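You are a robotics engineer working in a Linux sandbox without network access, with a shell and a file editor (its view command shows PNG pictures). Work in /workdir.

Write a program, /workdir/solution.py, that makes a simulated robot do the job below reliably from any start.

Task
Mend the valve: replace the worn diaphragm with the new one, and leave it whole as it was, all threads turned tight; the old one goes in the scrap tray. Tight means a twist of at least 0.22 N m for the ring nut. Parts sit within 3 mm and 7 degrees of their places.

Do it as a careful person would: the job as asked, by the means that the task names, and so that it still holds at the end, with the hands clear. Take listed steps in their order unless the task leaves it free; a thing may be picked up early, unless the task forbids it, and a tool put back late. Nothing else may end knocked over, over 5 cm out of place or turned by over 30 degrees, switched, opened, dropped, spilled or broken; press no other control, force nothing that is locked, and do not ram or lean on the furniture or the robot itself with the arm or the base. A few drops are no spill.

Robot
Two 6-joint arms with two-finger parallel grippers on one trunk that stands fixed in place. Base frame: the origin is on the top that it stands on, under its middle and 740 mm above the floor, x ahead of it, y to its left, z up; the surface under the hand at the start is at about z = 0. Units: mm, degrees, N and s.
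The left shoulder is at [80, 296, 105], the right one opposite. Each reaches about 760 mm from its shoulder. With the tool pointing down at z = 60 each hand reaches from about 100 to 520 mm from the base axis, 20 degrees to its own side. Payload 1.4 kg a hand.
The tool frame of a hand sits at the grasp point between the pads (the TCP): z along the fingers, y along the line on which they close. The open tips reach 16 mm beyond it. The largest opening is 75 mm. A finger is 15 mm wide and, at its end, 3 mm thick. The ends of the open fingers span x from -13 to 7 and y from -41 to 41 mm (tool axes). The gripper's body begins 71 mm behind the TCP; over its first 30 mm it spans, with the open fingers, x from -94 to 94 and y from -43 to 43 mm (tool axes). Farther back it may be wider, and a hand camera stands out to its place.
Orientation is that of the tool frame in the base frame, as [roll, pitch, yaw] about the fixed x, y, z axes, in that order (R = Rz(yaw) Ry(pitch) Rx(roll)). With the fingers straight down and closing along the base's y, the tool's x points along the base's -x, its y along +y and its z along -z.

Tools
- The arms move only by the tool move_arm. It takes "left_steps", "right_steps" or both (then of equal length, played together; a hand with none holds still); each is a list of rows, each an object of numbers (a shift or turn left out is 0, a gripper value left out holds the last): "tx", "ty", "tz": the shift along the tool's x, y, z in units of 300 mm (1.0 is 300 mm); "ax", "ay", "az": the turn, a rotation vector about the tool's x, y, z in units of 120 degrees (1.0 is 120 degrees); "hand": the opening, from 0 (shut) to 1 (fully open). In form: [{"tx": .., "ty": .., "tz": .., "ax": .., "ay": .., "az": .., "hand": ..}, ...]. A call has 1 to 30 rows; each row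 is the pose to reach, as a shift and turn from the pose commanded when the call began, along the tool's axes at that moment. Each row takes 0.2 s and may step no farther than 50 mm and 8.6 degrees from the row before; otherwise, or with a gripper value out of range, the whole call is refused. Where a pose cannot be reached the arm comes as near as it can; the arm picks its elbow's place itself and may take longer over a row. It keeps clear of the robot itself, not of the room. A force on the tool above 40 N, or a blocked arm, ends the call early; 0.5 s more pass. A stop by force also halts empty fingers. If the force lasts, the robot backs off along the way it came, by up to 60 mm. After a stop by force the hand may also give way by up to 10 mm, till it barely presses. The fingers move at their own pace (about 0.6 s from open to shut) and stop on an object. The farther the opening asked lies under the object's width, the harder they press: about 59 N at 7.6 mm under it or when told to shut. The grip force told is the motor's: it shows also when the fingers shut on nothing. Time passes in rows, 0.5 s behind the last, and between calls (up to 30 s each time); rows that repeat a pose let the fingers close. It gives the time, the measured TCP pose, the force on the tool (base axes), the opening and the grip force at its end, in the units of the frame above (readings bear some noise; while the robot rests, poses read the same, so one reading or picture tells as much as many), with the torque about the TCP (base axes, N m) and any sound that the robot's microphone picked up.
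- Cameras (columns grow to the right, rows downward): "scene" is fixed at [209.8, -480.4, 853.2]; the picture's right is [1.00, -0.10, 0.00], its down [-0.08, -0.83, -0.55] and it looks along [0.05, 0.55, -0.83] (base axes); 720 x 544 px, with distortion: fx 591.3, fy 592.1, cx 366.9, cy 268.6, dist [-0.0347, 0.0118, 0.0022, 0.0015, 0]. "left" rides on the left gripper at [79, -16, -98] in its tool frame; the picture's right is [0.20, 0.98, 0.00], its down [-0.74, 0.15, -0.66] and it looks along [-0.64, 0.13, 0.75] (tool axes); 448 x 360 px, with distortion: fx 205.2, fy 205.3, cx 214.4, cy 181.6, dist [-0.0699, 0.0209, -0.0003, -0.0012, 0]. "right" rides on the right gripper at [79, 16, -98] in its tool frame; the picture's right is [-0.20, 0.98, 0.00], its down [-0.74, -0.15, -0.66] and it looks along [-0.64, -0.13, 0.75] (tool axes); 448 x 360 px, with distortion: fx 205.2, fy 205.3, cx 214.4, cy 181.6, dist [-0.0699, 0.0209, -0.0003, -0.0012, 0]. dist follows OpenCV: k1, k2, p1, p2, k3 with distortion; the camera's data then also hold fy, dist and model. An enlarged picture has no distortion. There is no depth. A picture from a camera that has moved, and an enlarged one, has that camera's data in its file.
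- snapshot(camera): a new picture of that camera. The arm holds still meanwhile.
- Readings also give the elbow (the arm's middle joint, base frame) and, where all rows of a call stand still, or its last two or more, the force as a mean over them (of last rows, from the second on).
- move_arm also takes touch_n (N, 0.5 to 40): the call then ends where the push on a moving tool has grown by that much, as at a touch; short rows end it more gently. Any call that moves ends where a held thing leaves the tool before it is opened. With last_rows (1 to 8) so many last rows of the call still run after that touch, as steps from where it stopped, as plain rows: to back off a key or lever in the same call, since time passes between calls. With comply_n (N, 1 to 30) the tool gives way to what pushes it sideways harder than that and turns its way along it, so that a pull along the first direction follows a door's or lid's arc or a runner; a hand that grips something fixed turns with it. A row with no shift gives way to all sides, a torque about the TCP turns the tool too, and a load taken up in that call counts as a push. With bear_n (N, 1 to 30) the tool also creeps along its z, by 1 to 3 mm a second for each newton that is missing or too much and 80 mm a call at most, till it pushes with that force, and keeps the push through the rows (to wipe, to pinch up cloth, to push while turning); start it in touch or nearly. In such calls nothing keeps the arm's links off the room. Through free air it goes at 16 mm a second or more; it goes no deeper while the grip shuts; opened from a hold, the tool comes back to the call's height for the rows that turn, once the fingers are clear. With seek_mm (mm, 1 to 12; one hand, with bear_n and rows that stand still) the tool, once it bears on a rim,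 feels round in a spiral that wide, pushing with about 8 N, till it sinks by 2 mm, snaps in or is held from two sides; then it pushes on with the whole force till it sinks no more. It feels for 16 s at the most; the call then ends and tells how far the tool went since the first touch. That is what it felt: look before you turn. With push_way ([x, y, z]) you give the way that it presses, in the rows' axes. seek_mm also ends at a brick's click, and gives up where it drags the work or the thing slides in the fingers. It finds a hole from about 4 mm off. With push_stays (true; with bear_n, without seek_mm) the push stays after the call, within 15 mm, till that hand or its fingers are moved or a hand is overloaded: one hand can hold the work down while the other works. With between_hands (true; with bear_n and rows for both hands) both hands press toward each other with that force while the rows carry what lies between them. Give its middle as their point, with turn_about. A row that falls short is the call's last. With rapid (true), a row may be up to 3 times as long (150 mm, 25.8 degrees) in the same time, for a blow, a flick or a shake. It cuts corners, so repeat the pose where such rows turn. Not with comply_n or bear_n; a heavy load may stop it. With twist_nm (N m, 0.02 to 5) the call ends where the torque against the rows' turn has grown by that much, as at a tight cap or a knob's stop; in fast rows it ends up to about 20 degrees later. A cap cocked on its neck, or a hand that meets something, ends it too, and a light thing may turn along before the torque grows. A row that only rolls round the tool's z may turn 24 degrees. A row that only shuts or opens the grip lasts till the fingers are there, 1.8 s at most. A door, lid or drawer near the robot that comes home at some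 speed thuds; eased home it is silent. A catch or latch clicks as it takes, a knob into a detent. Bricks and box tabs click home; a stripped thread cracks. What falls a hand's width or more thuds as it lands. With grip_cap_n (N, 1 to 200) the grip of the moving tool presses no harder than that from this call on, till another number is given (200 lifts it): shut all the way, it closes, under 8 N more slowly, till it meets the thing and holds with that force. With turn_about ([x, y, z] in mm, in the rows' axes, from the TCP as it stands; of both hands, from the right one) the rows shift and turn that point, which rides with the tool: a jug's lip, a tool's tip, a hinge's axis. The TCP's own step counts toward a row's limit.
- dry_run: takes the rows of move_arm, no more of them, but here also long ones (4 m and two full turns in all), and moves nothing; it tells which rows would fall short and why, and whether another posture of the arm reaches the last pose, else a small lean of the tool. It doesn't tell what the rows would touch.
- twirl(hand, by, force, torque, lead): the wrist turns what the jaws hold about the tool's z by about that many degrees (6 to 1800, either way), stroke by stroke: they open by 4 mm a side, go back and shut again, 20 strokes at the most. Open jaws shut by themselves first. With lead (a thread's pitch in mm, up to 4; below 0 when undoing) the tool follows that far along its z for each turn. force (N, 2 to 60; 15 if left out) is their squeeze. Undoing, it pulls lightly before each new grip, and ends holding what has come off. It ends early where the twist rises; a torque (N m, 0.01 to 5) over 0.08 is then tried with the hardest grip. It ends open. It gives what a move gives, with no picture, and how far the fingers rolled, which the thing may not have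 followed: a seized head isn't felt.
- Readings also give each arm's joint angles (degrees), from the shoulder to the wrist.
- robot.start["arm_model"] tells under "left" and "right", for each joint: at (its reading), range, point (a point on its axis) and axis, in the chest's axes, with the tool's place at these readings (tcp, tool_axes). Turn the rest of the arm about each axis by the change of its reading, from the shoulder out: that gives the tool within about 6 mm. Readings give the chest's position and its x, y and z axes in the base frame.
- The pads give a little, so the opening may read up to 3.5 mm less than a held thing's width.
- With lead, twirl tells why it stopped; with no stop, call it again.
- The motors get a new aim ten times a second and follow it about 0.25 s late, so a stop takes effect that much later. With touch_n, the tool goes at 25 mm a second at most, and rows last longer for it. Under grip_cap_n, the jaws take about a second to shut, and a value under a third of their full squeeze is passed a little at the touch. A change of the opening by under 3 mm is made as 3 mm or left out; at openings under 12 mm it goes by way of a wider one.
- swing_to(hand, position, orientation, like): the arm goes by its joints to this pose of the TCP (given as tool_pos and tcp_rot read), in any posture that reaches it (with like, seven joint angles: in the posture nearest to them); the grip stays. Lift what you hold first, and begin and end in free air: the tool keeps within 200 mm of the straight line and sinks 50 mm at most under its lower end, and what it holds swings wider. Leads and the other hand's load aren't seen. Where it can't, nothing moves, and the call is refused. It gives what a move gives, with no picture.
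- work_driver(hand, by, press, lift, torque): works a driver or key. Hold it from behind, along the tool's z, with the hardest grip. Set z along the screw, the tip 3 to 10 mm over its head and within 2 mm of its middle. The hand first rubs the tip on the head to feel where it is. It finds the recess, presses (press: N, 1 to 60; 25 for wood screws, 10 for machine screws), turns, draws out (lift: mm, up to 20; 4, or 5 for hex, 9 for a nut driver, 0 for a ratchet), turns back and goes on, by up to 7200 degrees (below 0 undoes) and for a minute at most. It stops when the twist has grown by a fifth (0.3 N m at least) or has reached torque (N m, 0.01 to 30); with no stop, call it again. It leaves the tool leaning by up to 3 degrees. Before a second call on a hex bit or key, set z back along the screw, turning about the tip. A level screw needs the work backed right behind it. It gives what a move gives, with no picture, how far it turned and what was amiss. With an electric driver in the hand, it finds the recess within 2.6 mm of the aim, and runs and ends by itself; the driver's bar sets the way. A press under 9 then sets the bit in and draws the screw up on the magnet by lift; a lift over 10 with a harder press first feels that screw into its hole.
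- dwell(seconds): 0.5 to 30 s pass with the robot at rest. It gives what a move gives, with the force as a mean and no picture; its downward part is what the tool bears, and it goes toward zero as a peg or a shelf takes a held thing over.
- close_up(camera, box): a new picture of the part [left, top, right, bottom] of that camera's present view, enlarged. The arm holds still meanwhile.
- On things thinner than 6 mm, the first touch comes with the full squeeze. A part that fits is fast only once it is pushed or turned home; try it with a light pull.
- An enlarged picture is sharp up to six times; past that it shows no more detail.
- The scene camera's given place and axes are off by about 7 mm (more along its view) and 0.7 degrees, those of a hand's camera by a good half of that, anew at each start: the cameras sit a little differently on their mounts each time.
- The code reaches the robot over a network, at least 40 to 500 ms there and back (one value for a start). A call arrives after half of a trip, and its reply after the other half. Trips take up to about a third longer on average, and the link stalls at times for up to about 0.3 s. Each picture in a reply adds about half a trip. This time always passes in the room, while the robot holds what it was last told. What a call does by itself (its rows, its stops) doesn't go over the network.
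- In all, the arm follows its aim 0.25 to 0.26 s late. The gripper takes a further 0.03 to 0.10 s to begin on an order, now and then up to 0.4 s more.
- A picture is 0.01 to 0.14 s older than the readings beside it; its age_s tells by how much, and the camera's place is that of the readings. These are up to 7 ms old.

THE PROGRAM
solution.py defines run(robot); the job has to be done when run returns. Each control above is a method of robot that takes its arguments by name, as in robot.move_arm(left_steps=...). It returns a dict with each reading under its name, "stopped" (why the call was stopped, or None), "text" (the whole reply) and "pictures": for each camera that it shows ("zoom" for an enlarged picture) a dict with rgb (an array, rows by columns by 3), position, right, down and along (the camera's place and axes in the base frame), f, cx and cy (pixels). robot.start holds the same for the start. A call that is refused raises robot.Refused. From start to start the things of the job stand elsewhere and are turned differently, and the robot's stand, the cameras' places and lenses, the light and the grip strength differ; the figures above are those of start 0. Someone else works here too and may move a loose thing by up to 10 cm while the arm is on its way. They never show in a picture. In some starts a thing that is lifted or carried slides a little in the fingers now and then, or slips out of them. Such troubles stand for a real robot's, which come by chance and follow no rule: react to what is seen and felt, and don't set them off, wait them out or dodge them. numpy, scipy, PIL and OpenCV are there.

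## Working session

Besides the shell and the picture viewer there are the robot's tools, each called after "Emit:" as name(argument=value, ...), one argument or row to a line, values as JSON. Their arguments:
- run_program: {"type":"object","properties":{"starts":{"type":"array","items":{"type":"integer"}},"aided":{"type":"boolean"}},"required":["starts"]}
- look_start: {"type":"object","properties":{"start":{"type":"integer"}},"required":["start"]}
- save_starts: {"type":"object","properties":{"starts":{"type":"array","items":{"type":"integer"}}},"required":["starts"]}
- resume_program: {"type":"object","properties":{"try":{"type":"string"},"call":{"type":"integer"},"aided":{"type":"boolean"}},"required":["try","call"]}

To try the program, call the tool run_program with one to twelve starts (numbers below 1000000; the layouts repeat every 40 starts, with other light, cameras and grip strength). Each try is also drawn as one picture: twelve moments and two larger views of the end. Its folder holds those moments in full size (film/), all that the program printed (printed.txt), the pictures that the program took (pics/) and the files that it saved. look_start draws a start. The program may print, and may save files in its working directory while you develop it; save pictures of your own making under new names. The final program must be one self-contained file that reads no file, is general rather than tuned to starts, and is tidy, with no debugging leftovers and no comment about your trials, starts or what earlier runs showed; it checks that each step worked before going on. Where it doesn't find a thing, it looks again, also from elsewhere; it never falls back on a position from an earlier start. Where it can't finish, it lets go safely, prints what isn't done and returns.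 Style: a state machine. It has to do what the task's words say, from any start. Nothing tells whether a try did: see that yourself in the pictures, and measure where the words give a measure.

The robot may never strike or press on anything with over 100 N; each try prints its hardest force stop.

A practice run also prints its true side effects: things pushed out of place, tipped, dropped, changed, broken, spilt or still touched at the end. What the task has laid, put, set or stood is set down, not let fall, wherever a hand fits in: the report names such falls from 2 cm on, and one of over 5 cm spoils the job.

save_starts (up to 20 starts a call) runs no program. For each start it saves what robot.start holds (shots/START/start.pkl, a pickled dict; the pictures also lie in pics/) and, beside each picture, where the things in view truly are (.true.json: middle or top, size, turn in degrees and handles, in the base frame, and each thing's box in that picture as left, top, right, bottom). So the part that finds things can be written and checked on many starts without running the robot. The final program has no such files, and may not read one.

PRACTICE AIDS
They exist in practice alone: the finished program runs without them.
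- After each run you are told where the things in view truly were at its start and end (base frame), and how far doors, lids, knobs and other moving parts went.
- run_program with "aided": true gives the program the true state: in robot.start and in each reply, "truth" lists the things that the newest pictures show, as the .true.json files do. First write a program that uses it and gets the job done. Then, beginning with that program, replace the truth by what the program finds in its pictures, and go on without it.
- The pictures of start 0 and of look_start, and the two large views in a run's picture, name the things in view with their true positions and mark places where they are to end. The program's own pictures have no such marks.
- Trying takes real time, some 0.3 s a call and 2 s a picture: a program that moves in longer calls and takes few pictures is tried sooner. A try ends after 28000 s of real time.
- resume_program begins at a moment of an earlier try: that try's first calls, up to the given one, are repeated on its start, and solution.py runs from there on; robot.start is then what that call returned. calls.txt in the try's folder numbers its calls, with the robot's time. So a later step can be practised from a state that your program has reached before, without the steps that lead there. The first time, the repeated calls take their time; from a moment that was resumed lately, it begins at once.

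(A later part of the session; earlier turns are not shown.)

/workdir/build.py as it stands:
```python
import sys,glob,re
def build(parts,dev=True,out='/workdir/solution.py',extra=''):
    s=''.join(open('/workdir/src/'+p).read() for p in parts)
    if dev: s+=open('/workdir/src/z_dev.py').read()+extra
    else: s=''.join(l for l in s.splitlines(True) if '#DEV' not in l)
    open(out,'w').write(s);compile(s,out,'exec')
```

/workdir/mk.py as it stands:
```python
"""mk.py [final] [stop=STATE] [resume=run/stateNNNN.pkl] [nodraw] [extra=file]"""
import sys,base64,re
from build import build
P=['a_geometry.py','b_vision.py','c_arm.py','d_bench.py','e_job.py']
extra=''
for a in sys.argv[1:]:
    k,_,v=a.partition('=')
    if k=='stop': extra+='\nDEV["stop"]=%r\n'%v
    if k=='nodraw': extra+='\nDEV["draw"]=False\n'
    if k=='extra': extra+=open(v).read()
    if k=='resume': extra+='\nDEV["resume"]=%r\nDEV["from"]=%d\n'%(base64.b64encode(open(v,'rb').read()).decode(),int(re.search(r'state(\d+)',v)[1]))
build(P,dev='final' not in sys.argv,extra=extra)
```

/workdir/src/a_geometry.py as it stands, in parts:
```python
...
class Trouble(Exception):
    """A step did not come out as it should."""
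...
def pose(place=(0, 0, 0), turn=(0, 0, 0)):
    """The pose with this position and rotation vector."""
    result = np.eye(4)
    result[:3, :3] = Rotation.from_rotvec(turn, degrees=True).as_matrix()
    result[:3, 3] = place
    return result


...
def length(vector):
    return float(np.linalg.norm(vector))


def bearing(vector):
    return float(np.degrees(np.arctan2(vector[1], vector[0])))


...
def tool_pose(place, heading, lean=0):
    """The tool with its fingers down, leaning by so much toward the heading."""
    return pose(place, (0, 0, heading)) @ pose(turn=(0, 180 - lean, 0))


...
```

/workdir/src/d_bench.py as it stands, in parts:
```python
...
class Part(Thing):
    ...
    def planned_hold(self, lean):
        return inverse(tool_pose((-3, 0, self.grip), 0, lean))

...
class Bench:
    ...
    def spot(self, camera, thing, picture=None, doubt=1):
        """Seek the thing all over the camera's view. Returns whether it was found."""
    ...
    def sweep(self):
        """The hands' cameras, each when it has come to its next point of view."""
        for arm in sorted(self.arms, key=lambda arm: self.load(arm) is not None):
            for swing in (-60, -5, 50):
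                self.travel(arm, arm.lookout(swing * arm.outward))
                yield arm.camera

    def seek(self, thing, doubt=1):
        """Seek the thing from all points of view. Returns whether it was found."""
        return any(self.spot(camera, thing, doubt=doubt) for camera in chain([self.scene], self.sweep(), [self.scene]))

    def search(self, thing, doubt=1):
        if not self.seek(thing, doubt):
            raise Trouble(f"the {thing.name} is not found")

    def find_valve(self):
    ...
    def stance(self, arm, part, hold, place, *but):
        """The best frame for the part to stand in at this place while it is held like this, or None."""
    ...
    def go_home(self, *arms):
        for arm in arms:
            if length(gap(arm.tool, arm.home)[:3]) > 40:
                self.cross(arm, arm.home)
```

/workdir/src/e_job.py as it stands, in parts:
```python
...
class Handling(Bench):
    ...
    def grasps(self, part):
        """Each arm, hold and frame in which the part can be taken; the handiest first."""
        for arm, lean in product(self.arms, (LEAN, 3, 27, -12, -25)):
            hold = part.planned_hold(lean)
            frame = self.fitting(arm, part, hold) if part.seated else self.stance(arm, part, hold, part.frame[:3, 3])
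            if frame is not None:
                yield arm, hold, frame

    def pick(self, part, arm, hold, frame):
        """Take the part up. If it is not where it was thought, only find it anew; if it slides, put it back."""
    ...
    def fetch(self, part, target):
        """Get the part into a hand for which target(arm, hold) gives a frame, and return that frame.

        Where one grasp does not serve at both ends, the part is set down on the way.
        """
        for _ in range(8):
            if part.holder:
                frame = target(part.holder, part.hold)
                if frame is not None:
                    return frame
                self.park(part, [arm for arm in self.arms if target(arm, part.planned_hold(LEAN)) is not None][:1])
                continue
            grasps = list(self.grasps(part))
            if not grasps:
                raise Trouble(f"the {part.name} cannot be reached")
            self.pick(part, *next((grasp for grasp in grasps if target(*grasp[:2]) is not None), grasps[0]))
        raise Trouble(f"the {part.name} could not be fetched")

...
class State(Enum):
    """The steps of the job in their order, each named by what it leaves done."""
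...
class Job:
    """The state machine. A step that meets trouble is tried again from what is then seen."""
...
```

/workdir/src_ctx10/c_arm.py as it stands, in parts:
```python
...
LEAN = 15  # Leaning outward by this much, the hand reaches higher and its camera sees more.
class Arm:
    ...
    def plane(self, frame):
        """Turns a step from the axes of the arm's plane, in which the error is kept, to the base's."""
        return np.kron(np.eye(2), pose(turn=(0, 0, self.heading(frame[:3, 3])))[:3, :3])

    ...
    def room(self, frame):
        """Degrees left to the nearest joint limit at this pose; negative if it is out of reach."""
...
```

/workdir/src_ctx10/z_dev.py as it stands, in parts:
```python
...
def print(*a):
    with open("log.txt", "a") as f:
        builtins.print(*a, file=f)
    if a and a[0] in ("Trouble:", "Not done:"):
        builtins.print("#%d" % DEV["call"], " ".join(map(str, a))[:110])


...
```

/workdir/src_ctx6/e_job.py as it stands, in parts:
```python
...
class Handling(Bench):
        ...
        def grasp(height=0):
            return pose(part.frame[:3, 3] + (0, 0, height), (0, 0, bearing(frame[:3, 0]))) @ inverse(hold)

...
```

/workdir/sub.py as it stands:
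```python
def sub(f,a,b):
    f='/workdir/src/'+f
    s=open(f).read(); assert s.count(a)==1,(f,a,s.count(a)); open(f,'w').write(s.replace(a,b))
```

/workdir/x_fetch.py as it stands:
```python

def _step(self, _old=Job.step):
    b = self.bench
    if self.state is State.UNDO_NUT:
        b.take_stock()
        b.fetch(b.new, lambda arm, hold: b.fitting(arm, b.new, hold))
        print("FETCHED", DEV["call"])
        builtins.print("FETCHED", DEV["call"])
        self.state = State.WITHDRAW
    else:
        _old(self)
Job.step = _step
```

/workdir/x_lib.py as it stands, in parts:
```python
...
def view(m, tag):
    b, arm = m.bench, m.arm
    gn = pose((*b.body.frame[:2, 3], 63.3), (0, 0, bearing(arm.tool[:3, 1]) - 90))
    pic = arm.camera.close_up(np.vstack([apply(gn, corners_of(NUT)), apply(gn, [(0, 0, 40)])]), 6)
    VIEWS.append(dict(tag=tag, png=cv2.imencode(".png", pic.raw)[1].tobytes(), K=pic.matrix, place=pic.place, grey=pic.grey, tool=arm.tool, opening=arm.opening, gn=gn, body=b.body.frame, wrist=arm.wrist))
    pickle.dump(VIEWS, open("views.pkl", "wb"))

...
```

```bash
cd /workdir && cat src/b_vision.py; cat src/z_dev.py
```

```text
# --------------------------------------------------------------------------------- vision

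# Mean and spread of log(red / green), log(blue / green) and log brightness, balanced on the mat.
COLOURS = {
    "mat": ((-0.29, -0.225, -0.2), (0.06, 0.045, 0.5)),
    "dark": ((-0.02, -0.07, -0.95), (0.07, 0.06, 0.55)),
    "black": ((-0.02, -0.15, -1.5), (0.15, 0.25, 0.55)),
    "steel": ((-0.04, -0.07, 0.1), (0.09, 0.06, 0.5)),
    "white": ((0.02, -0.08, 0.4), (0.05, 0.04, 0.45)),
    "red": ((1.0, -0.22, -0.6), (0.3, 0.18, 0.6)),
    "blue": ((-0.5, 0.45, -0.55), (0.28, 0.18, 0.6)),
    "brown": ((0.33, -0.44, -0.55), (0.09, 0.18, 0.5)),
    "brass": ((0.1, -1.1, -0.3), (0.16, 0.32, 0.55)),
}
COLOUR_INDEX = {name: index for index, name in enumerate(COLOURS)}
MEANS, SPREADS = np.array(list(COLOURS.values()), np.float32).swapaxes(0, 1)

# Points on a shape's visible outline, with the colours expected inside and outside of it.
Outline = namedtuple("Outline", "points pixels normals inside outside")


def intrinsics(shot):
    return np.array([[shot["f"], 0, shot["cx"]], [0, shot.get("fy", shot["f"]), shot["cy"]], [0, 0, 1.0]])


def camera_pose(shot):
    axes = np.array([shot["right"], shot["down"], shot["along"]]).T
    return pose(shot["position"], Rotation.from_matrix(axes).as_rotvec(degrees=True))


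def white_balance(shot):
    """The colour that grey has in this camera, judged by the green mat."""
    rgb = shot["rgb"][::3, ::3].reshape(-1, 3) + 1.0
    green = (rgb[:, 1] > 1.15 * rgb[:, 0]) & (rgb[:, 1] > 1.1 * rgb[:, 2]) & (rgb[:, 1] > 30)
    return np.median(rgb[green] if green.any() else rgb, axis=0) / (0.73, 1, 0.79)


def likeness(traits, colour):
    """From 0 to 1, how well pixels suit the colours with these indices."""
    excess = (((traits - MEANS[colour]) / SPREADS[colour]) ** 2).sum(axis=-1) - 2
    return (1 + np.maximum(excess, 0) / 6) ** -3


class Picture:
    """A picture without distortion, taken from a known pose."""

    def __init__(self, shot, place, grey):
        self.matrix, self.place = intrinsics(shot), place
        rgb = shot["rgb"]
        if "dist" in shot:
            rgb = cv2.undistort(rgb, self.matrix, np.array(shot["dist"], float))
        self.raw, self.grey = rgb, grey  #DEV
        self.rgb = cv2.GaussianBlur(rgb.astype(np.float32), (0, 0), 0.8)
        logs = np.log((self.rgb + 2) / grey.astype(np.float32))
        self.traits = np.dstack([logs[..., 0] - logs[..., 1], logs[..., 2] - logs[..., 1],
                                 np.log(np.exp(logs).mean(axis=-1) / 0.84)])

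    def project(self, points):
        seen = apply(inverse(self.place), points) @ self.matrix.T
        return seen[..., :2] / np.maximum(seen[..., 2:], 1e-3)

    def rays(self, pixels):
        rays = np.c_[pixels, np.ones(len(pixels))] @ np.linalg.inv(self.matrix).T @ self.place[:3, :3].T
        return rays / np.linalg.norm(rays, axis=1, keepdims=True)

    def scale(self, point):
        """Pixels to the millimetre at this point."""
        return self.matrix[0, 0] / max(apply(inverse(self.place), point)[2], 1)

    def within(self, pixels, border=0):
        return ((pixels >= border) & (pixels < np.array(self.rgb.shape[1::-1]) - 1 - border)).all(axis=-1)

    def share(self, colour, pixels):
        """How well these pixels suit the colours with these indices; 0 outside the picture."""
        shown = self.within(pixels)
        column, row = np.moveaxis(np.where(shown[..., None], pixels, 0).round().astype(int), -1, 0)
        return likeness(self.traits[row, column], colour) * shown

    def shows_mat(self, points):
        """For each point whether the bare mat is seen in its direction."""
        return self.share(COLOUR_INDEX["mat"], self.project(points)) > 0.35


def first_hits(picture, shape, pixels):
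    """For each pixel the solid that it shows, or -1, and the distance to it."""
    origin, rays = picture.place[:3, 3], picture.rays(pixels)
    distances = []
    for piece in shape:
        slope = rays @ piece.planes[:, :3].T
        cut = -(piece.planes[:, :3] @ origin + piece.planes[:, 3]) / np.where(abs(slope) < 1e-9, 1e-9, slope)
        near = np.where(slope < 0, cut, -np.inf).max(axis=1)
        far = np.where(slope >= 0, cut, np.inf).min(axis=1)
        distances.append(np.where((near < far) & (near > 0), near, np.inf))
    nearest = np.min(distances, axis=0)
    return np.where(np.isfinite(nearest), np.argmin(distances, axis=0), -1), nearest


def outline(picture, shape, others=(), spacing=4):
    """The shape's outline as the picture should show it among the other solids."""
    samples = [np.empty((0, 6))]
    for index, piece in enumerate(shape):
        if not piece.traced or apply(inverse(picture.place), piece.corners)[:, 2].min() < 5:
            continue
        pixels = picture.project(piece.corners)
        start = cv2.convexHull(pixels.astype(np.float32), returnPoints=False)[:, 0]
        end = np.roll(start, -1)
        edges = pixels[end] - pixels[start]
        sizes = np.linalg.norm(edges, axis=1)
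        marks = np.r_[0, np.cumsum(sizes)]
        along = np.arange(spacing / 2, min(marks[-1], 5000), spacing)
        edge = np.searchsorted(marks, along) - 1
        part = ((along - marks[edge]) / sizes[edge])[:, None]
        points = piece.corners[start[edge]] * (1 - part) + piece.corners[end[edge]] * part
        normals = edges[edge, ::-1] * (1, -1) / sizes[edge, None]
        normals *= np.sign(((picture.project(points) - pixels.mean(axis=0)) * normals).sum(axis=1))[:, None]
        samples.append(np.c_[points, normals, np.full(len(edge), index)])
    samples = np.vstack(samples)
    samples = samples[picture.within(picture.project(samples[:, :3]), 4)]
    points, normals, owner = samples[:, :3], samples[:, 3:5], samples[:, 5]
    pixels, solids = picture.project(points), list(shape) + list(others)
    colours = np.array([COLOUR_INDEX[s.colour] for s in solids] + [COLOUR_INDEX["mat"]])
    inner, _ = first_hits(picture, solids, pixels - 1.5 * normals)
    outer, behind = first_hits(picture, solids, pixels + 2.5 * normals)
    distance = np.linalg.norm(points - picture.place[:3, 3], axis=1)
    shown = (inner == owner) & (behind > distance - 1.5) & (colours[inner] != colours[outer])
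    return Outline(points[shown], pixels[shown], normals[shown], colours[inner[shown]], colours[outer[shown]])


def profiles(layer, line, steps):
    """For each outline point the layer's values at these steps along its normal."""
    across = line.normals[:, None] * steps[:, None]
    spots = [(line.pixels + side * line.normals[:, ::-1] * (-1, 1))[:, None] + across for side in (-2, -1, 0, 1, 2)]
    return np.mean([cv2.remap(layer, spot.astype(np.float32), None, cv2.INTER_LINEAR, borderMode=cv2.BORDER_REPLICATE)
                    for spot in spots], axis=0)


def agreement(picture, shape, others):
    """The share of the shape's outline that lies right on an edge, whatever the colours there are."""
    line = outline(picture, shape, others)
    if len(line.points) < 30:
        return 0.0
    rgb = profiles(picture.rgb, line, np.arange(-7, 8))
    return float(np.mean(abs(np.linalg.norm(rgb[:, 2:] - rgb[:, :-2], axis=2).argmax(axis=1) - 6) <= 1))


def edge_offsets(picture, line, reach):
    """How far along its normal each outline point finds its edge, and how clear that edge is."""
    band = int(np.clip(reach / 2, 3, 8))
    steps = np.arange(-reach - 3 * band, reach + band + 1)
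    rows = np.arange(len(line.pixels))
    rgb, traits = profiles(picture.rgb, line, steps), profiles(picture.traits, line, steps)
    at = np.arange(3 * band, len(steps) - band)

    def bands(values):
        """Means just outside of each step, just inside of it, and deeper inside, where no gloss pales it."""
        sums = np.pad(np.cumsum(values, axis=1), ((0, 0), (1, 0))) / band
        return [sums[:, first + band] - sums[:, first] for first in (at + 1, at - band, at - 3 * band)]

    expected = MEANS[line.inside] - MEANS[line.outside]
    telling = expected / (SPREADS[line.inside] ** 2 + SPREADS[line.outside] ** 2)
    outer, inner, _ = bands(np.einsum("nsc,nc->ns", traits, telling) / (telling * expected).sum(axis=1)[:, None])
    own_outside, own_inside, own_deep = bands(likeness(traits, line.inside[:, None]))
    ground_outside, ground_inside, _ = bands(likeness(traits, line.outside[:, None]))
    clarity = np.sqrt(np.maximum(own_inside, 0.7 * own_deep)) * np.maximum.reduce([
        np.clip(2.5 * (inner - outer), 0, 1) * np.sqrt(ground_outside),
        0.6 * (own_inside - own_outside), 0.8 * (ground_outside - ground_inside)])
    slope = np.pad(np.linalg.norm(rgb[:, 2:] - rgb[:, :-2], axis=2), ((0, 0), (1, 1)))
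    best = (clarity * np.sqrt(slope[:, at] + 0.5) * np.exp(-0.5 * (steps[at] / (1.2 * reach)) ** 2)).argmax(axis=1)
    peak = at[best]
    for _ in range(2):
        climb = np.stack([slope[rows, peak + d] for d in (0, -1, 1)]).argmax(axis=0)
        peak = peak + climb.choose([0, -1, 1])
    before, top, after = (slope[rows, peak + d] for d in (-1, 0, 1))
    fraction = np.clip(0.5 * (before - after) / np.minimum(before - 2 * top + after, -1e-6), -0.5, 0.5)
    return steps[peak] + fraction, clarity[rows, best]


def best_slide(picture, line, axes, span):
    """How far to shift the outline along two axes to lay it best on the picture's colours."""
    slides = np.array(list(product(np.linspace(-span, span, 31), repeat=2)))
    pixels = picture.project(line.points + (slides @ axes)[:, None])
    depth = max(3, span / 15 * picture.scale(line.points.mean(axis=0))) * line.normals
    inner, outer = pixels - depth, pixels + depth
    score = picture.share(line.inside, inner) * (
        1 + picture.share(line.outside, outer) - picture.share(line.inside, outer))
    return slides[score.mean(axis=1).argmax()]


def locate(picture, shape, guess, spread, others=(), span=0):
    """Fit a shape to the picture: its pose, and the share of its outline that was found.

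    The spread tells how far the guess may be off, along and about its own axes.
    With a span, in mm, the shape is first sought that far around the guess.
    """
    middle = corners_of(shape).mean(axis=0)
    firmness = np.diag(1 / np.square(spread))
    scale = picture.scale(apply(guess, middle))

    def frame(step):
        return guess @ nudge(np.eye(4), step, middle)

    def motion(step, points):
        own = apply(inverse(frame(step)), points)
        return np.stack([picture.project(apply(frame(step + 1e-3 * axis), own)) - picture.project(points)
                         for axis in np.eye(6)], axis=-1) / 1e-3

    dev_keep(picture, shape, guess, spread, others, span)  #DEV
    step = np.zeros(6)
    line = outline(picture, placed(shape, guess), others, 6)
    if span and len(line.points):
        loosest = np.argsort(np.negative(spread[:3]), kind="stable")[:2]
        step[loosest] = best_slide(picture, line, guess[:3, loosest].T, span)
    for reach in (8, 6, 4, 3, 2, 1.2, 0.8, 0.6)[0 if span > 10 else 2 if span else 4:]:
        reach = int(np.clip(reach * scale, 3, 30))
        line = outline(picture, placed(shape, frame(step)), others)
        if len(line.points) < 30:
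            return guess, 0.0
        offsets, clarity = edge_offsets(picture, line, reach)
        slopes = np.einsum("ni,nij->nj", line.normals, motion(step, line.points))
        change = np.zeros(6)
        for round_ in range(12):
            misses, slack = offsets - slopes @ change, max(0.8, reach * 0.7 ** round_)
            weights = (clarity > 0.25) * clarity / (1 + (misses / slack) ** 2) ** 2 / (2 * max(1, slack)) ** 2
            change = np.linalg.solve(firmness + (slopes.T * weights) @ slopes,
                                     (slopes.T * weights) @ offsets - firmness @ step)
        step = step + change
    dev_fit(picture, line, offsets, clarity, misses, step, firmness + (slopes.T * weights) @ slopes)  #DEV
    found = float(np.mean((clarity > 0.25) & (abs(misses) < 1.5)))
    return frame(step), max(found, (found + agreement(picture, placed(shape, frame(step)), others)) / 2)


def patches(picture, shape, colour, others):
    """Where on the mat the shape may stand, by patches of its colour and size; the likeliest first."""
    corners = corners_of([s for s in shape if s.colour == colour])
    middle, origin = corners.mean(axis=0), picture.place[:3, 3]
    ground = lathe([(1.3 * abs(corners_of(shape)[:, :2]).max() + 10, z) for z in (0, 1)], "mat").corners
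    mask = ndimage.binary_closing(likeness(picture.traits, COLOUR_INDEX[colour]) > 0.35)
    count, _, stats, centres = cv2.connectedComponentsWithStats(mask.astype(np.uint8))
    found = []
    for index in range(1, count):
        area, ray = stats[index, cv2.CC_STAT_AREA], picture.rays(centres[[index]])[0]
        if area < 8 or ray[2] > -0.05:
            continue
        place = origin + ray * (middle[2] - origin[2]) / ray[2] - middle
        filled = area / cv2.contourArea(cv2.convexHull(picture.project(corners + place).astype(np.float32)))
        if not (0.15 < filled < 3 and place[0] > -50 and length(place) < 900):
            continue
        on_mat = sum(picture.share(COLOUR_INDEX[floor], picture.project(ground + place)).mean()
                     for floor in ("mat", "brass") if floor != colour)
        hit = first_hits(picture, others, centres[[index]])[0][0]
        if on_mat > 0.05 and (hit < 0 or others[hit].colour != colour):
            found.append((abs(np.log(filled)) - 2 * on_mat, index, place))
    return [place for _, _, place in sorted(found)]


class Camera:
    def __init__(self, robot, name):
        self.robot, self.name = robot, name
        self.lens = robot.start["pictures"][name]
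        self.grey = white_balance(self.lens)
        self.place = camera_pose(self.lens)

    def snapshot(self):
        shot = self.robot.snapshot(camera=self.name)["pictures"][self.name]
        return Picture(shot, self.place, self.grey)

    def close_up(self, points, margin):
        """An enlarged picture of the points and so many mm around them; None if they are out of view."""
        seen = apply(inverse(self.place), points)
        if seen[:, 2].min() < 10:
            return None
        pixels = cv2.projectPoints(seen, np.zeros(3), np.zeros(3), intrinsics(self.lens),
                                   np.array(self.lens["dist"], float))[0][:, 0]
        border = margin * self.lens["f"] / seen[:, 2].mean()
        low = np.maximum(pixels.min(axis=0) - border, 0)
        high = np.minimum(pixels.max(axis=0) + border, self.lens["rgb"].shape[1::-1])
        if (high - low).min() < 16:
            return None
        box = [int(round(edge)) for edge in (*low, *high)]
        return Picture(self.robot.close_up(camera=self.name, box=box)["pictures"]["zoom"], self.place, self.grey)


# ------------------------------------------------------------------------------ development
import json, pickle, base64, time, sys
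np.set_printoptions(suppress=True, precision=2, linewidth=220)
DEV = dict(fit=0, call=0, truth={}, draw=True, tag="")
import builtins


def print(*a):
    with open("log.txt", "a") as f:
        builtins.print(*a, file=f)
    if a and a[0] in ("Trouble:", "Not done:"):
        builtins.print("#%d" % DEV["call"], " ".join(map(str, a))[:110])


def dev_keep(picture, shape, guess, spread, others, span):
    if DEV["draw"]:
        pack = lambda S: [(s.corners.astype(np.float32), s.colour, s.traced) for s in S]
        pickle.dump(dict(png=cv2.imencode(".png", picture.raw)[1].tobytes(), K=picture.matrix, place=picture.place, grey=picture.grey, shape=pack(shape), guess=guess, spread=spread, others=pack(others), span=span, who=sys._getframe(2).f_code.co_name), open("fit%03d.pkl" % (DEV["fit"] + 1), "wb"))


def dev_fit(picture, line, offsets, clarity, misses, step, H):
    DEV["fit"] += 1
    good = (clarity > 0.25) & (abs(misses) < 1.5)
    who = sys._getframe(2).f_code.co_name
    print("     fit", DEV["fit"], who, DEV["tag"], "n", len(good), "inl %.2f" % good.mean(), "x", step, "sd", np.sqrt(np.diag(np.linalg.inv(H))))
    if DEV["draw"]:
        im = picture.raw[:, :, ::-1].copy()
        for u, g, c in zip(line.pixels, good, clarity):
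            cv2.circle(im, tuple(np.round(u).astype(int)), 1, (0, 255, 0) if g else (255, 0, 255) if c > 0.25 else (0, 160, 255), -1)
        cv2.imwrite("fit%03d_%s.jpg" % (DEV["fit"], who), im, [1, 88])


STANDARD = ("time:", "chest") + tuple(s + k for s in ("left", "right") for k in ("_tool_pos", "_tcp_rot", "_ft_force", "_torque", "_gripper_width", "_finger_force", "_joint angles", "_elbow", " joints allow"))


def dev_move(arm, rows, options, lag):
    r, h = arm.reading, arm.side
    f = sys._getframe(2)
    names = []
    while f and len(names) < 3 and f.f_code.co_name != "run":
        if f.f_code.co_name not in ("steer", "send"):
            names.append(f.f_code.co_name)
        f = f.f_back
    extra = [l for l in r["text"].split("\n") if l and not l.startswith(STANDARD) and "mean force" not in l and l != r["stopped"]]
    print("#%d [%.0f] %s %s n%d %s: at %s lag %s F %s M %s w %s g %s" % (DEV["call"], r["time"], h[0], "<".join(names), len(rows), options or "", arm.tool[:3, 3].round(1), lag.round(1), r[h + "_ft_force"], r[h + "_torque"], r[h + "_gripper_width"], r[h + "_finger_force"]), ("STOP " + r["stopped"]) if r["stopped"] else "", extra or "")


def dev_note(*a):
    print("     note", *a)


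def dev_spot(camera, thing, place, frame, score):
    print("     spot", camera.name, thing.name, place.round(), "->", None if frame is None else (frame[:3, 3].round(1), round(tilt(frame), 1), round(bearing(frame[:3, 0]))), "score %.2f" % score)


class DevPickler(pickle.Pickler):
    def persistent_id(self, o):
        if isinstance(o, DevRobot): return "robot"
        if isinstance(o, type) and o.__module__ == __name__: return "class " + o.__name__
        if isinstance(o, State): return "state " + o.name
        if isinstance(o, np.ndarray) and o.dtype == np.uint8 and o.ndim == 3: return "picture %d %d" % o.shape[:2]


def dev_save(job):
    DevPickler(open("state%04d.pkl" % DEV["call"], "wb")).dump(job)


def dev_state(job):
    DEV["job"] = job
    print("=== STATE", job.state.name, "call", DEV["call"], "real %.0f" % (time.time() - DEV.setdefault("t0", time.time())), "error", [(a.side, a.error.round(1)) for a in job.bench.arms])
    dev_save(job)
    if job.state.name == DEV.get("stop"):
        job.state = State.WITHDRAW
    if job.state.name == "UNDO_NUT" or DEV.get("stop"):
        dev_map(job.bench)
        print("   things", [(t.name, t.frame[:3, 3].round(), round(bearing(t.frame[:3, 0]))) for t in (job.bench.body, job.bench.tray, job.bench.new) if t.frame is not None])


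def dev_map(b):
    im = cv2.resize(np.dstack([b.bare * 255] * 3).astype(np.uint8), None, fx=4, fy=4, interpolation=cv2.INTER_NEAREST)
    for s in b.solids():
        cv2.polylines(im, [cv2.convexHull(((s.corners[:, :2] + (5, 655)) * 0.4).astype(np.int32))], True, (0, 0, 255))
    cv2.imwrite("map.jpg", im[::-1])


def dev_trouble(job):
    job.bench.scene.snapshot()


def dev_resume(robot):
    import io
    class U(pickle.Unpickler):
        def persistent_load(self, k):
            kind, *rest = k.split()
            return robot if kind == "robot" else globals()[rest[0]] if kind == "class" else State[rest[0]] if kind == "state" else np.zeros((int(rest[0]), int(rest[1]), 3), np.uint8)
    job = U(io.BytesIO(base64.b64decode(DEV["resume"]))).load()
    for a in job.bench.arms:
        a.reading = robot.start
    DEV["call"] = DEV["from"]
    return job


class DevRobot:
    def __init__(self, robot):
        self.robot, self.Refused = robot, robot.Refused
        self.start = dict(robot.start)

    def __getattr__(self, name):
        if name.startswith("__"):

        def call(**kw):
            r = (dev_inject(self.robot, kw) if name == "move_arm" and DEV.get("inject") else None) or getattr(self.robot, name)(**kw)
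            DEV["call"] += 1
            for t in r.get("truth") or []:
                if "centre" in t:
                    now = (t["centre"], t["tilt"], t["yaw"] if t["name"] == "ring nut" else 0)
                    if DEV["truth"].get(t["name"]) != now:
                        print("        TRUTH", t["name"], now[:2], t["yaw"])
                    DEV["truth"][t["name"]] = now
            return r
        return call
```

```bash
cd /workdir && cat > x_near.py <<'E'

def _step(self, _old=Job.step):
    b = self.bench
    arm = b.arms[1]
    b.go_home(*b.arms)
    for lean in (0, -10, -20):
        builtins.print("lookout", lean, [round(arm.room(pose((*arm.base, 0), (0, 0, 35)) @ tool_pose((r, 0, z), 0, lean))) for r, z in ((190,190),(190,160),(170,170),(210,170))])
    for r in (90, 94, 98, 102, 106, 110):
        out = []
        for lean in (LEAN, 3, 27, -12, -25):
            place = np.r_[arm.base + r * np.array([np.cos(0.61), np.sin(0.61)]), 0]
            f = b.stance(arm, b.new, b.new.planned_hold(lean), place)
            out.append(None if f is None else round(bearing(f[:3, 0]) - 35))
        builtins.print(r, out)
    self.state = State.WITHDRAW
Job.step = _step
E
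python3 mk.py nodraw extra=x_near.py; ls runs | grep 086; grep -h "spot.*new\|note" runs/086_start661/log.txt | head -20
```

```text
086_start501
086_start541
086_start581
086_start621
086_start661
086_start701
086_start741
086_start781
086_start821
086_start861
086_start901
086_start941
     note calibrate [0.82 0.88 0.55 0.51 0.57] [-1.78 -3.37 -1.52 -0.02  0.01  0.02]
     note calibrate [0.98 0.97 0.98 0.58 0.98] [-0.23 -3.88  3.26 -0.08 -0.    0.09]
     spot right new diaphragm [ 48. 208.  -0.] -> (array([ 34.3, 213.3,   0.9]), 0.1, 0) score 0.23
     spot right new diaphragm [189. -70.  -0.] -> (array([177.3, -64.7,  -0. ]), 0.0, 0) score 0.17
     spot right new diaphragm [129. 522.  -0.] -> (array([133.4, 531.2,   2. ]), 0.1, 0) score 0.15
     spot right new diaphragm [ 235. -151.   -0.] -> (array([ 231.1, -150.8,   -0.1]), 0.0, 0) score 0.14
     spot right new diaphragm [ 216. -429.   -0.] -> (array([ 209.8, -430.8,   -0.1]), 0.0, 0) score 0.16
     spot left new diaphragm [  71. -206.   -0.] -> (array([  58.4, -210.7,    0.7]), 0.1, 0) score 0.20
     spot left new diaphragm [243. -38.  -0.] -> (array([242.7, -47.4,   0.6]), 0.1, 0) score 0.14
     spot left new diaphragm [ 238. -123.   -0.] -> (array([ 237.8, -122.9,   -0. ]), 0.0, 0) score 0.00
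     spot left new diaphragm [268. 558.  -0.] -> (array([271.8, 569.4,   1. ]), 0.1, 0) score 0.16
     spot left new diaphragm [-18. 558.   0.] -> (array([-28.3, 558.7,   0.4]), 0.1, 0) score 0.22
     spot scene new diaphragm [ 135. -236.   -0.] -> (array([ 137.3, -243.3,   -2.4]), 0.4, 0) score 0.96
```

Emit:
run_program(
  starts=[661],
  aided=true,
)

```text
start 661: the program ran to its end; ended at 39 s after 235 calls; force stops 0; side effects: none; picture: runs/087_start661/film.png
truly, at the start (base frame, mm): new diaphragm middle [147.0, -239.0, 13.0], turned 122.0 degrees; air cylinder middle [210.0, -100.0, 107.0], turned -90.0 degrees; ring nut middle [210.0, -100.0, 72.0], turned -90.0 degrees; scrap tray top [270.0, -430.0, 4.0], turned -90.0 degrees; scrap tray middle [270.0, -430.0, 16.0], turned -90.0 degrees; leaflet middle [499.0, -102.0, 133.0], turned -107.0 degrees
truly, at the end (base frame, mm): new diaphragm middle [147.0, -239.0, 13.0], turned 122.0 degrees; air cylinder middle [210.0, -100.0, 107.0], turned -90.0 degrees; ring nut middle [210.0, -100.0, 72.0], turned -90.0 degrees; scrap tray top [270.0, -430.0, 4.0], turned -90.0 degrees; scrap tray middle [270.0, -430.0, 16.0], turned -90.0 degrees
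lookout 0 [-3, 4, 1, 2]
lookout -10 [-10, -3, -5, -5]
lookout -20 [-16, -9, -11, -13]
90 [None, None, None, None, None]
94 [None, None, None, None, None]
98 [None, None, None, None, -20]
102 [None, None, None, -40, -40]
106 [None, None, None, -40, -20]
110 [None, None, None, -40, -20]
```

```bash
cd /workdir && PYTHONPATH=. python3 - <<'E'
from sub import sub
sub('d_bench.py','''        """Seek the thing from all points of view. Returns whether it was found."""
        return any(self.spot(camera, thing, doubt=doubt) for camera in chain([self.scene], self.sweep(), [self.scene]))
''','''        """Seek the thing from all points of view. Returns whether it was found.

        An arm may hide it from the scene camera, so that one looks again after each move.
        """
        later = chain.from_iterable((camera, self.scene) for camera in self.sweep())
        return any(self.spot(camera, thing, doubt=doubt) for camera in chain([self.scene], later))
''')
sub('e_job.py','''        for _ in range(8):
            if part.holder:
                frame = target''','''        for _ in range(10):
            if part.holder:
                frame = target''')
sub('e_job.py','''            if not grasps:
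                raise Trouble(f"the {part.name} cannot be reached")
            self.pick(part, *next((grasp for grasp in grasps if target(*grasp[:2]) is not None), grasps[0]))
''','''            if grasps:
                self.pick(part, *next((grasp for grasp in grasps if target(*grasp[:2]) is not None), grasps[0]))
            elif not part.seated:
                # By an arm's foot a small error rules out every grasp, so aim farther out and look from there.
                nearest = min(self.arms, key=lambda arm: length(part.frame[:2, 3] - arm.base))
                part.frame = pose(6 * nearest.plane(part.frame)[:3, 0]) @ part.frame
''')
E
python3 mk.py nodraw extra=x_fetch.py
```

```text
(no output)
```

Emit:
run_program(
  starts=[661,861,981,1021,1061,1101,1141,1181,1221,1261,1301,1341],
  aided=true,
)

```text
start 661: the program ran to its end; ended at 83 s after 131 calls; force stops 0; side effects: dv new is still touched; picture: runs/088_start661/film.png
truly, at the start (base frame, mm): new diaphragm middle [147.0, -239.0, 13.0], turned 122.0 degrees; air cylinder middle [210.0, -100.0, 107.0], turned -90.0 degrees; ring nut middle [210.0, -100.0, 72.0], turned -90.0 degrees; scrap tray top [270.0, -430.0, 4.0], turned -90.0 degrees; scrap tray middle [270.0, -430.0, 16.0], turned -90.0 degrees; leaflet middle [499.0, -102.0, 133.0], turned -107.0 degrees
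truly, at the end (base frame, mm): new diaphragm middle [146.0, -239.0, 39.0], turned 123.0 degrees; air cylinder middle [210.0, -100.0, 107.0], turned -90.0 degrees; ring nut middle [210.0, -100.0, 72.0], turned -90.0 degrees; scrap tray top [270.0, -430.0, 4.0], turned -90.0 degrees; scrap tray middle [270.0, -430.0, 16.0], turned -90.0 degrees; leaflet middle [499.0, -102.0, 133.0], turned -107.0 degrees
FETCHED 131

start 861: the program ran to its end; ended at 547 s after 501 calls; force stops 0; side effects: none; picture: runs/088_start861/film.png
truly, at the start (base frame, mm): new diaphragm middle [147.0, -239.0, 13.0], turned 122.0 degrees; air cylinder middle [210.0, -100.0, 107.0], turned -90.0 degrees; ring nut middle [210.0, -100.0, 72.0], turned -90.0 degrees; scrap tray top [270.0, -430.0, 4.0], turned -90.0 degrees; scrap tray middle [270.0, -430.0, 16.0], turned -90.0 degrees; leaflet middle [499.0, -102.0, 133.0], turned -107.0 degrees
truly, at the end (base frame, mm): air cylinder middle [210.0, -100.0, 107.0], turned -90.0 degrees; ring nut middle [210.0, -100.0, 72.0], turned -90.0 degrees; scrap tray top [270.0, -430.0, 4.0], turned -90.0 degrees; scrap tray middle [270.0, -430.0, 16.0], turned -90.0 degrees
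#95 Trouble: the new diaphragm is not found
#194 Trouble: the new diaphragm is not found
#294 Trouble: the new diaphragm is not found
#392 Trouble: the new diaphragm is not found
#492 Trouble: the new diaphragm is not found
#501 Not done: things found; ring nut undone; air cylinder taken off; piston and spring taken out; worn diaphragm i

start 981: the program ran to its end; ended at 99 s after 153 calls; force stops 0; side effects: dv new is still touched; picture: runs/088_start981/film.png
truly, at the start (base frame, mm): new diaphragm middle [147.0, -239.0, 13.0], turned 122.0 degrees; air cylinder middle [210.0, -100.0, 107.0], turned -90.0 degrees; ring nut middle [210.0, -100.0, 72.0], turned -90.0 degrees; scrap tray top [270.0, -430.0, 4.0], turned -90.0 degrees; scrap tray middle [270.0, -430.0, 16.0], turned -90.0 degrees; leaflet middle [499.0, -102.0, 133.0], turned -107.0 degrees
truly, at the end (base frame, mm): new diaphragm middle [110.0, -531.0, 39.0], turned -4.0 degrees; air cylinder middle [210.0, -100.0, 107.0], turned -90.0 degrees; ring nut middle [210.0, -100.0, 72.0], turned -90.0 degrees; scrap tray top [270.0, -430.0, 4.0], turned -90.0 degrees; scrap tray middle [270.0, -430.0, 16.0], turned -90.0 degrees
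FETCHED 153

start 1021: the program ran to its end; ended at 71 s after 122 calls; force stops 0; side effects: dv new is still touched; picture: runs/088_start1021/film.png
truly, at the start (base frame, mm): new diaphragm middle [147.0, -239.0, 13.0], turned 122.0 degrees; air cylinder middle [210.0, -100.0, 107.0], turned -90.0 degrees; ring nut middle [210.0, -100.0, 72.0], turned -90.0 degrees; scrap tray top [270.0, -430.0, 4.0], turned -90.0 degrees; scrap tray middle [270.0, -430.0, 16.0], turned -90.0 degrees; leaflet middle [499.0, -102.0, 133.0], turned -107.0 degrees
truly, at the end (base frame, mm): new diaphragm middle [145.0, -240.0, 40.0], turned 122.0 degrees; air cylinder middle [210.0, -100.0, 107.0], turned -90.0 degrees; ring nut middle [210.0, -100.0, 72.0], turned -90.0 degrees; scrap tray top [270.0, -430.0, 4.0], turned -90.0 degrees; scrap tray middle [270.0, -430.0, 16.0], turned -90.0 degrees; leaflet middle [499.0, -102.0, 133.0], turned -107.0 degrees
FETCHED 122

start 1061: the program ran to its end; ended at 96 s after 82 calls; force stops 0; side effects: dv new is still touched; picture: runs/088_start1061/film.png
truly, at the start (base frame, mm): new diaphragm middle [147.0, -239.0, 13.0], turned 122.0 degrees; air cylinder middle [210.0, -100.0, 107.0], turned -90.0 degrees; ring nut middle [210.0, -100.0, 72.0], turned -90.0 degrees; scrap tray top [270.0, -430.0, 4.0], turned -90.0 degrees; scrap tray middle [270.0, -430.0, 16.0], turned -90.0 degrees; leaflet middle [499.0, -102.0, 133.0], turned -107.0 degrees
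truly, at the end (base frame, mm): new diaphragm middle [147.0, -241.0, 40.0], turned 122.0 degrees; air cylinder middle [210.0, -100.0, 107.0], turned -90.0 degrees; ring nut middle [210.0, -100.0, 72.0], turned -90.0 degrees; scrap tray top [270.0, -430.0, 4.0], turned -90.0 degrees; scrap tray middle [270.0, -430.0, 16.0], turned -90.0 degrees; leaflet middle [499.0, -102.0, 133.0], turned -107.0 degrees
FETCHED 82

start 1101: the program ran to its end; ended at 129 s after 159 calls; force stops 0; side effects: dv new is still touched; picture: runs/088_start1101/film.png
truly, at the start (base frame, mm): new diaphragm middle [147.0, -239.0, 13.0], turned 122.0 degrees; air cylinder middle [210.0, -100.0, 107.0], turned -90.0 degrees; ring nut middle [210.0, -100.0, 72.0], turned -90.0 degrees; scrap tray top [270.0, -430.0, 4.0], turned -90.0 degrees; scrap tray middle [270.0, -430.0, 16.0], turned -90.0 degrees; leaflet middle [499.0, -102.0, 133.0], turned -107.0 degrees
truly, at the end (base frame, mm): new diaphragm middle [145.0, -241.0, 39.0], turned 122.0 degrees; ring nut middle [210.0, -100.0, 72.0], turned -90.0 degrees; scrap tray top [270.0, -430.0, 4.0], turned -90.0 degrees; scrap tray middle [270.0, -430.0, 16.0], turned -90.0 degrees; leaflet middle [499.0, -102.0, 133.0], turned -107.0 degrees
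FETCHED 159

start 1141: the program ran to its end; ended at 81 s after 84 calls; force stops 0; side effects: dv new is still touched; picture: runs/088_start1141/film.png
truly, at the start (base frame, mm): new diaphragm middle [147.0, -239.0, 13.0], turned 122.0 degrees; air cylinder middle [210.0, -100.0, 107.0], turned -90.0 degrees; ring nut middle [210.0, -100.0, 72.0], turned -90.0 degrees; scrap tray top [270.0, -430.0, 4.0], turned -90.0 degrees; scrap tray middle [270.0, -430.0, 16.0], turned -90.0 degrees; leaflet middle [499.0, -102.0, 133.0], turned -107.0 degrees
truly, at the end (base frame, mm): new diaphragm middle [147.0, -240.0, 42.0], turned 122.0 degrees; air cylinder middle [210.0, -100.0, 107.0], turned -90.0 degrees; ring nut middle [210.0, -100.0, 72.0], turned -90.0 degrees; scrap tray top [270.0, -430.0, 4.0], turned -90.0 degrees; scrap tray middle [270.0, -430.0, 16.0], turned -90.0 degrees; leaflet middle [499.0, -102.0, 133.0], turned -107.0 degrees
FETCHED 84

start 1181: the program ran to its end; ended at 114 s after 89 calls; force stops 0; side effects: dv new is still touched; picture: runs/088_start1181/film.png
truly, at the start (base frame, mm): new diaphragm middle [147.0, -239.0, 13.0], turned 122.0 degrees; air cylinder middle [210.0, -100.0, 107.0], turned -90.0 degrees; ring nut middle [210.0, -100.0, 72.0], turned -90.0 degrees; scrap tray top [270.0, -430.0, 4.0], turned -90.0 degrees; scrap tray middle [270.0, -430.0, 16.0], turned -90.0 degrees; leaflet middle [499.0, -102.0, 133.0], turned -107.0 degrees
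truly, at the end (base frame, mm): new diaphragm middle [146.0, -241.0, 42.0], turned 122.0 degrees; air cylinder middle [210.0, -100.0, 107.0], turned -90.0 degrees; ring nut middle [210.0, -100.0, 72.0], turned -90.0 degrees; scrap tray top [270.0, -430.0, 4.0], turned -90.0 degrees; scrap tray middle [270.0, -430.0, 16.0], turned -90.0 degrees; leaflet middle [499.0, -102.0, 133.0], turned -107.0 degrees
FETCHED 89

start 1221: the program ran to its end; ended at 72 s after 85 calls; force stops 0; side effects: dv new is still touched; picture: runs/088_start1221/film.png
truly, at the start (base frame, mm): new diaphragm middle [147.0, -239.0, 13.0], turned 122.0 degrees; air cylinder middle [210.0, -100.0, 107.0], turned -90.0 degrees; ring nut middle [210.0, -100.0, 72.0], turned -90.0 degrees; scrap tray top [270.0, -430.0, 4.0], turned -90.0 degrees; scrap tray middle [270.0, -430.0, 16.0], turned -90.0 degrees; leaflet middle [499.0, -102.0, 133.0], turned -107.0 degrees
truly, at the end (base frame, mm): new diaphragm middle [147.0, -241.0, 41.0], turned 122.0 degrees; air cylinder middle [210.0, -100.0, 107.0], turned -90.0 degrees; ring nut middle [210.0, -100.0, 72.0], turned -90.0 degrees; scrap tray top [270.0, -430.0, 4.0], turned -90.0 degrees; scrap tray middle [270.0, -430.0, 16.0], turned -90.0 degrees; leaflet middle [499.0, -102.0, 133.0], turned -107.0 degrees
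FETCHED 85

start 1261: the program ran to its end; ended at 67 s after 81 calls; force stops 0; side effects: dv new is still touched; picture: runs/088_start1261/film.png
truly, at the start (base frame, mm): new diaphragm middle [147.0, -239.0, 13.0], turned 122.0 degrees; air cylinder middle [210.0, -100.0, 107.0], turned -90.0 degrees; ring nut middle [210.0, -100.0, 72.0], turned -90.0 degrees; scrap tray top [270.0, -430.0, 4.0], turned -90.0 degrees; scrap tray middle [270.0, -430.0, 16.0], turned -90.0 degrees; leaflet middle [499.0, -102.0, 133.0], turned -107.0 degrees
truly, at the end (base frame, mm): new diaphragm middle [144.0, -240.0, 40.0], turned 122.0 degrees; air cylinder middle [210.0, -100.0, 107.0], turned -90.0 degrees; ring nut middle [210.0, -100.0, 72.0], turned -90.0 degrees; scrap tray top [270.0, -430.0, 4.0], turned -90.0 degrees; scrap tray middle [270.0, -430.0, 16.0], turned -90.0 degrees; leaflet middle [499.0, -102.0, 133.0], turned -107.0 degrees
FETCHED 81

start 1301: the program ran to its end; ended at 72 s after 83 calls; force stops 0; side effects: dv new is still touched; picture: runs/088_start1301/film.png
truly, at the start (base frame, mm): new diaphragm middle [147.0, -239.0, 13.0], turned 122.0 degrees; air cylinder middle [210.0, -100.0, 107.0], turned -90.0 degrees; ring nut middle [210.0, -100.0, 72.0], turned -90.0 degrees; scrap tray top [270.0, -430.0, 4.0], turned -90.0 degrees; scrap tray middle [270.0, -430.0, 16.0], turned -90.0 degrees; leaflet middle [499.0, -102.0, 133.0], turned -107.0 degrees
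truly, at the end (base frame, mm): new diaphragm middle [147.0, -240.0, 41.0], turned 123.0 degrees; air cylinder middle [210.0, -100.0, 107.0], turned -90.0 degrees; ring nut middle [210.0, -100.0, 72.0], turned -90.0 degrees; scrap tray middle [270.0, -430.0, 16.0], turned -90.0 degrees; leaflet middle [499.0, -102.0, 133.0], turned -107.0 degrees
FETCHED 83

start 1341: the program ran to its end; ended at 73 s after 82 calls; force stops 0; side effects: dv new is still touched; picture: runs/088_start1341/film.png
truly, at the start (base frame, mm): new diaphragm middle [147.0, -239.0, 13.0], turned 122.0 degrees; air cylinder middle [210.0, -100.0, 107.0], turned -90.0 degrees; ring nut middle [210.0, -100.0, 72.0], turned -90.0 degrees; scrap tray top [270.0, -430.0, 4.0], turned -90.0 degrees; scrap tray middle [270.0, -430.0, 16.0], turned -90.0 degrees; leaflet middle [499.0, -102.0, 133.0], turned -107.0 degrees
truly, at the end (base frame, mm): new diaphragm middle [144.0, -239.0, 39.0], turned 122.0 degrees; air cylinder middle [210.0, -100.0, 107.0], turned -90.0 degrees; ring nut middle [210.0, -100.0, 72.0], turned -90.0 degrees; scrap tray top [270.0, -430.0, 4.0], turned -90.0 degrees; scrap tray middle [270.0, -430.0, 16.0], turned -90.0 degrees; leaflet middle [499.0, -102.0, 133.0], turned -107.0 degrees
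FETCHED 82
```

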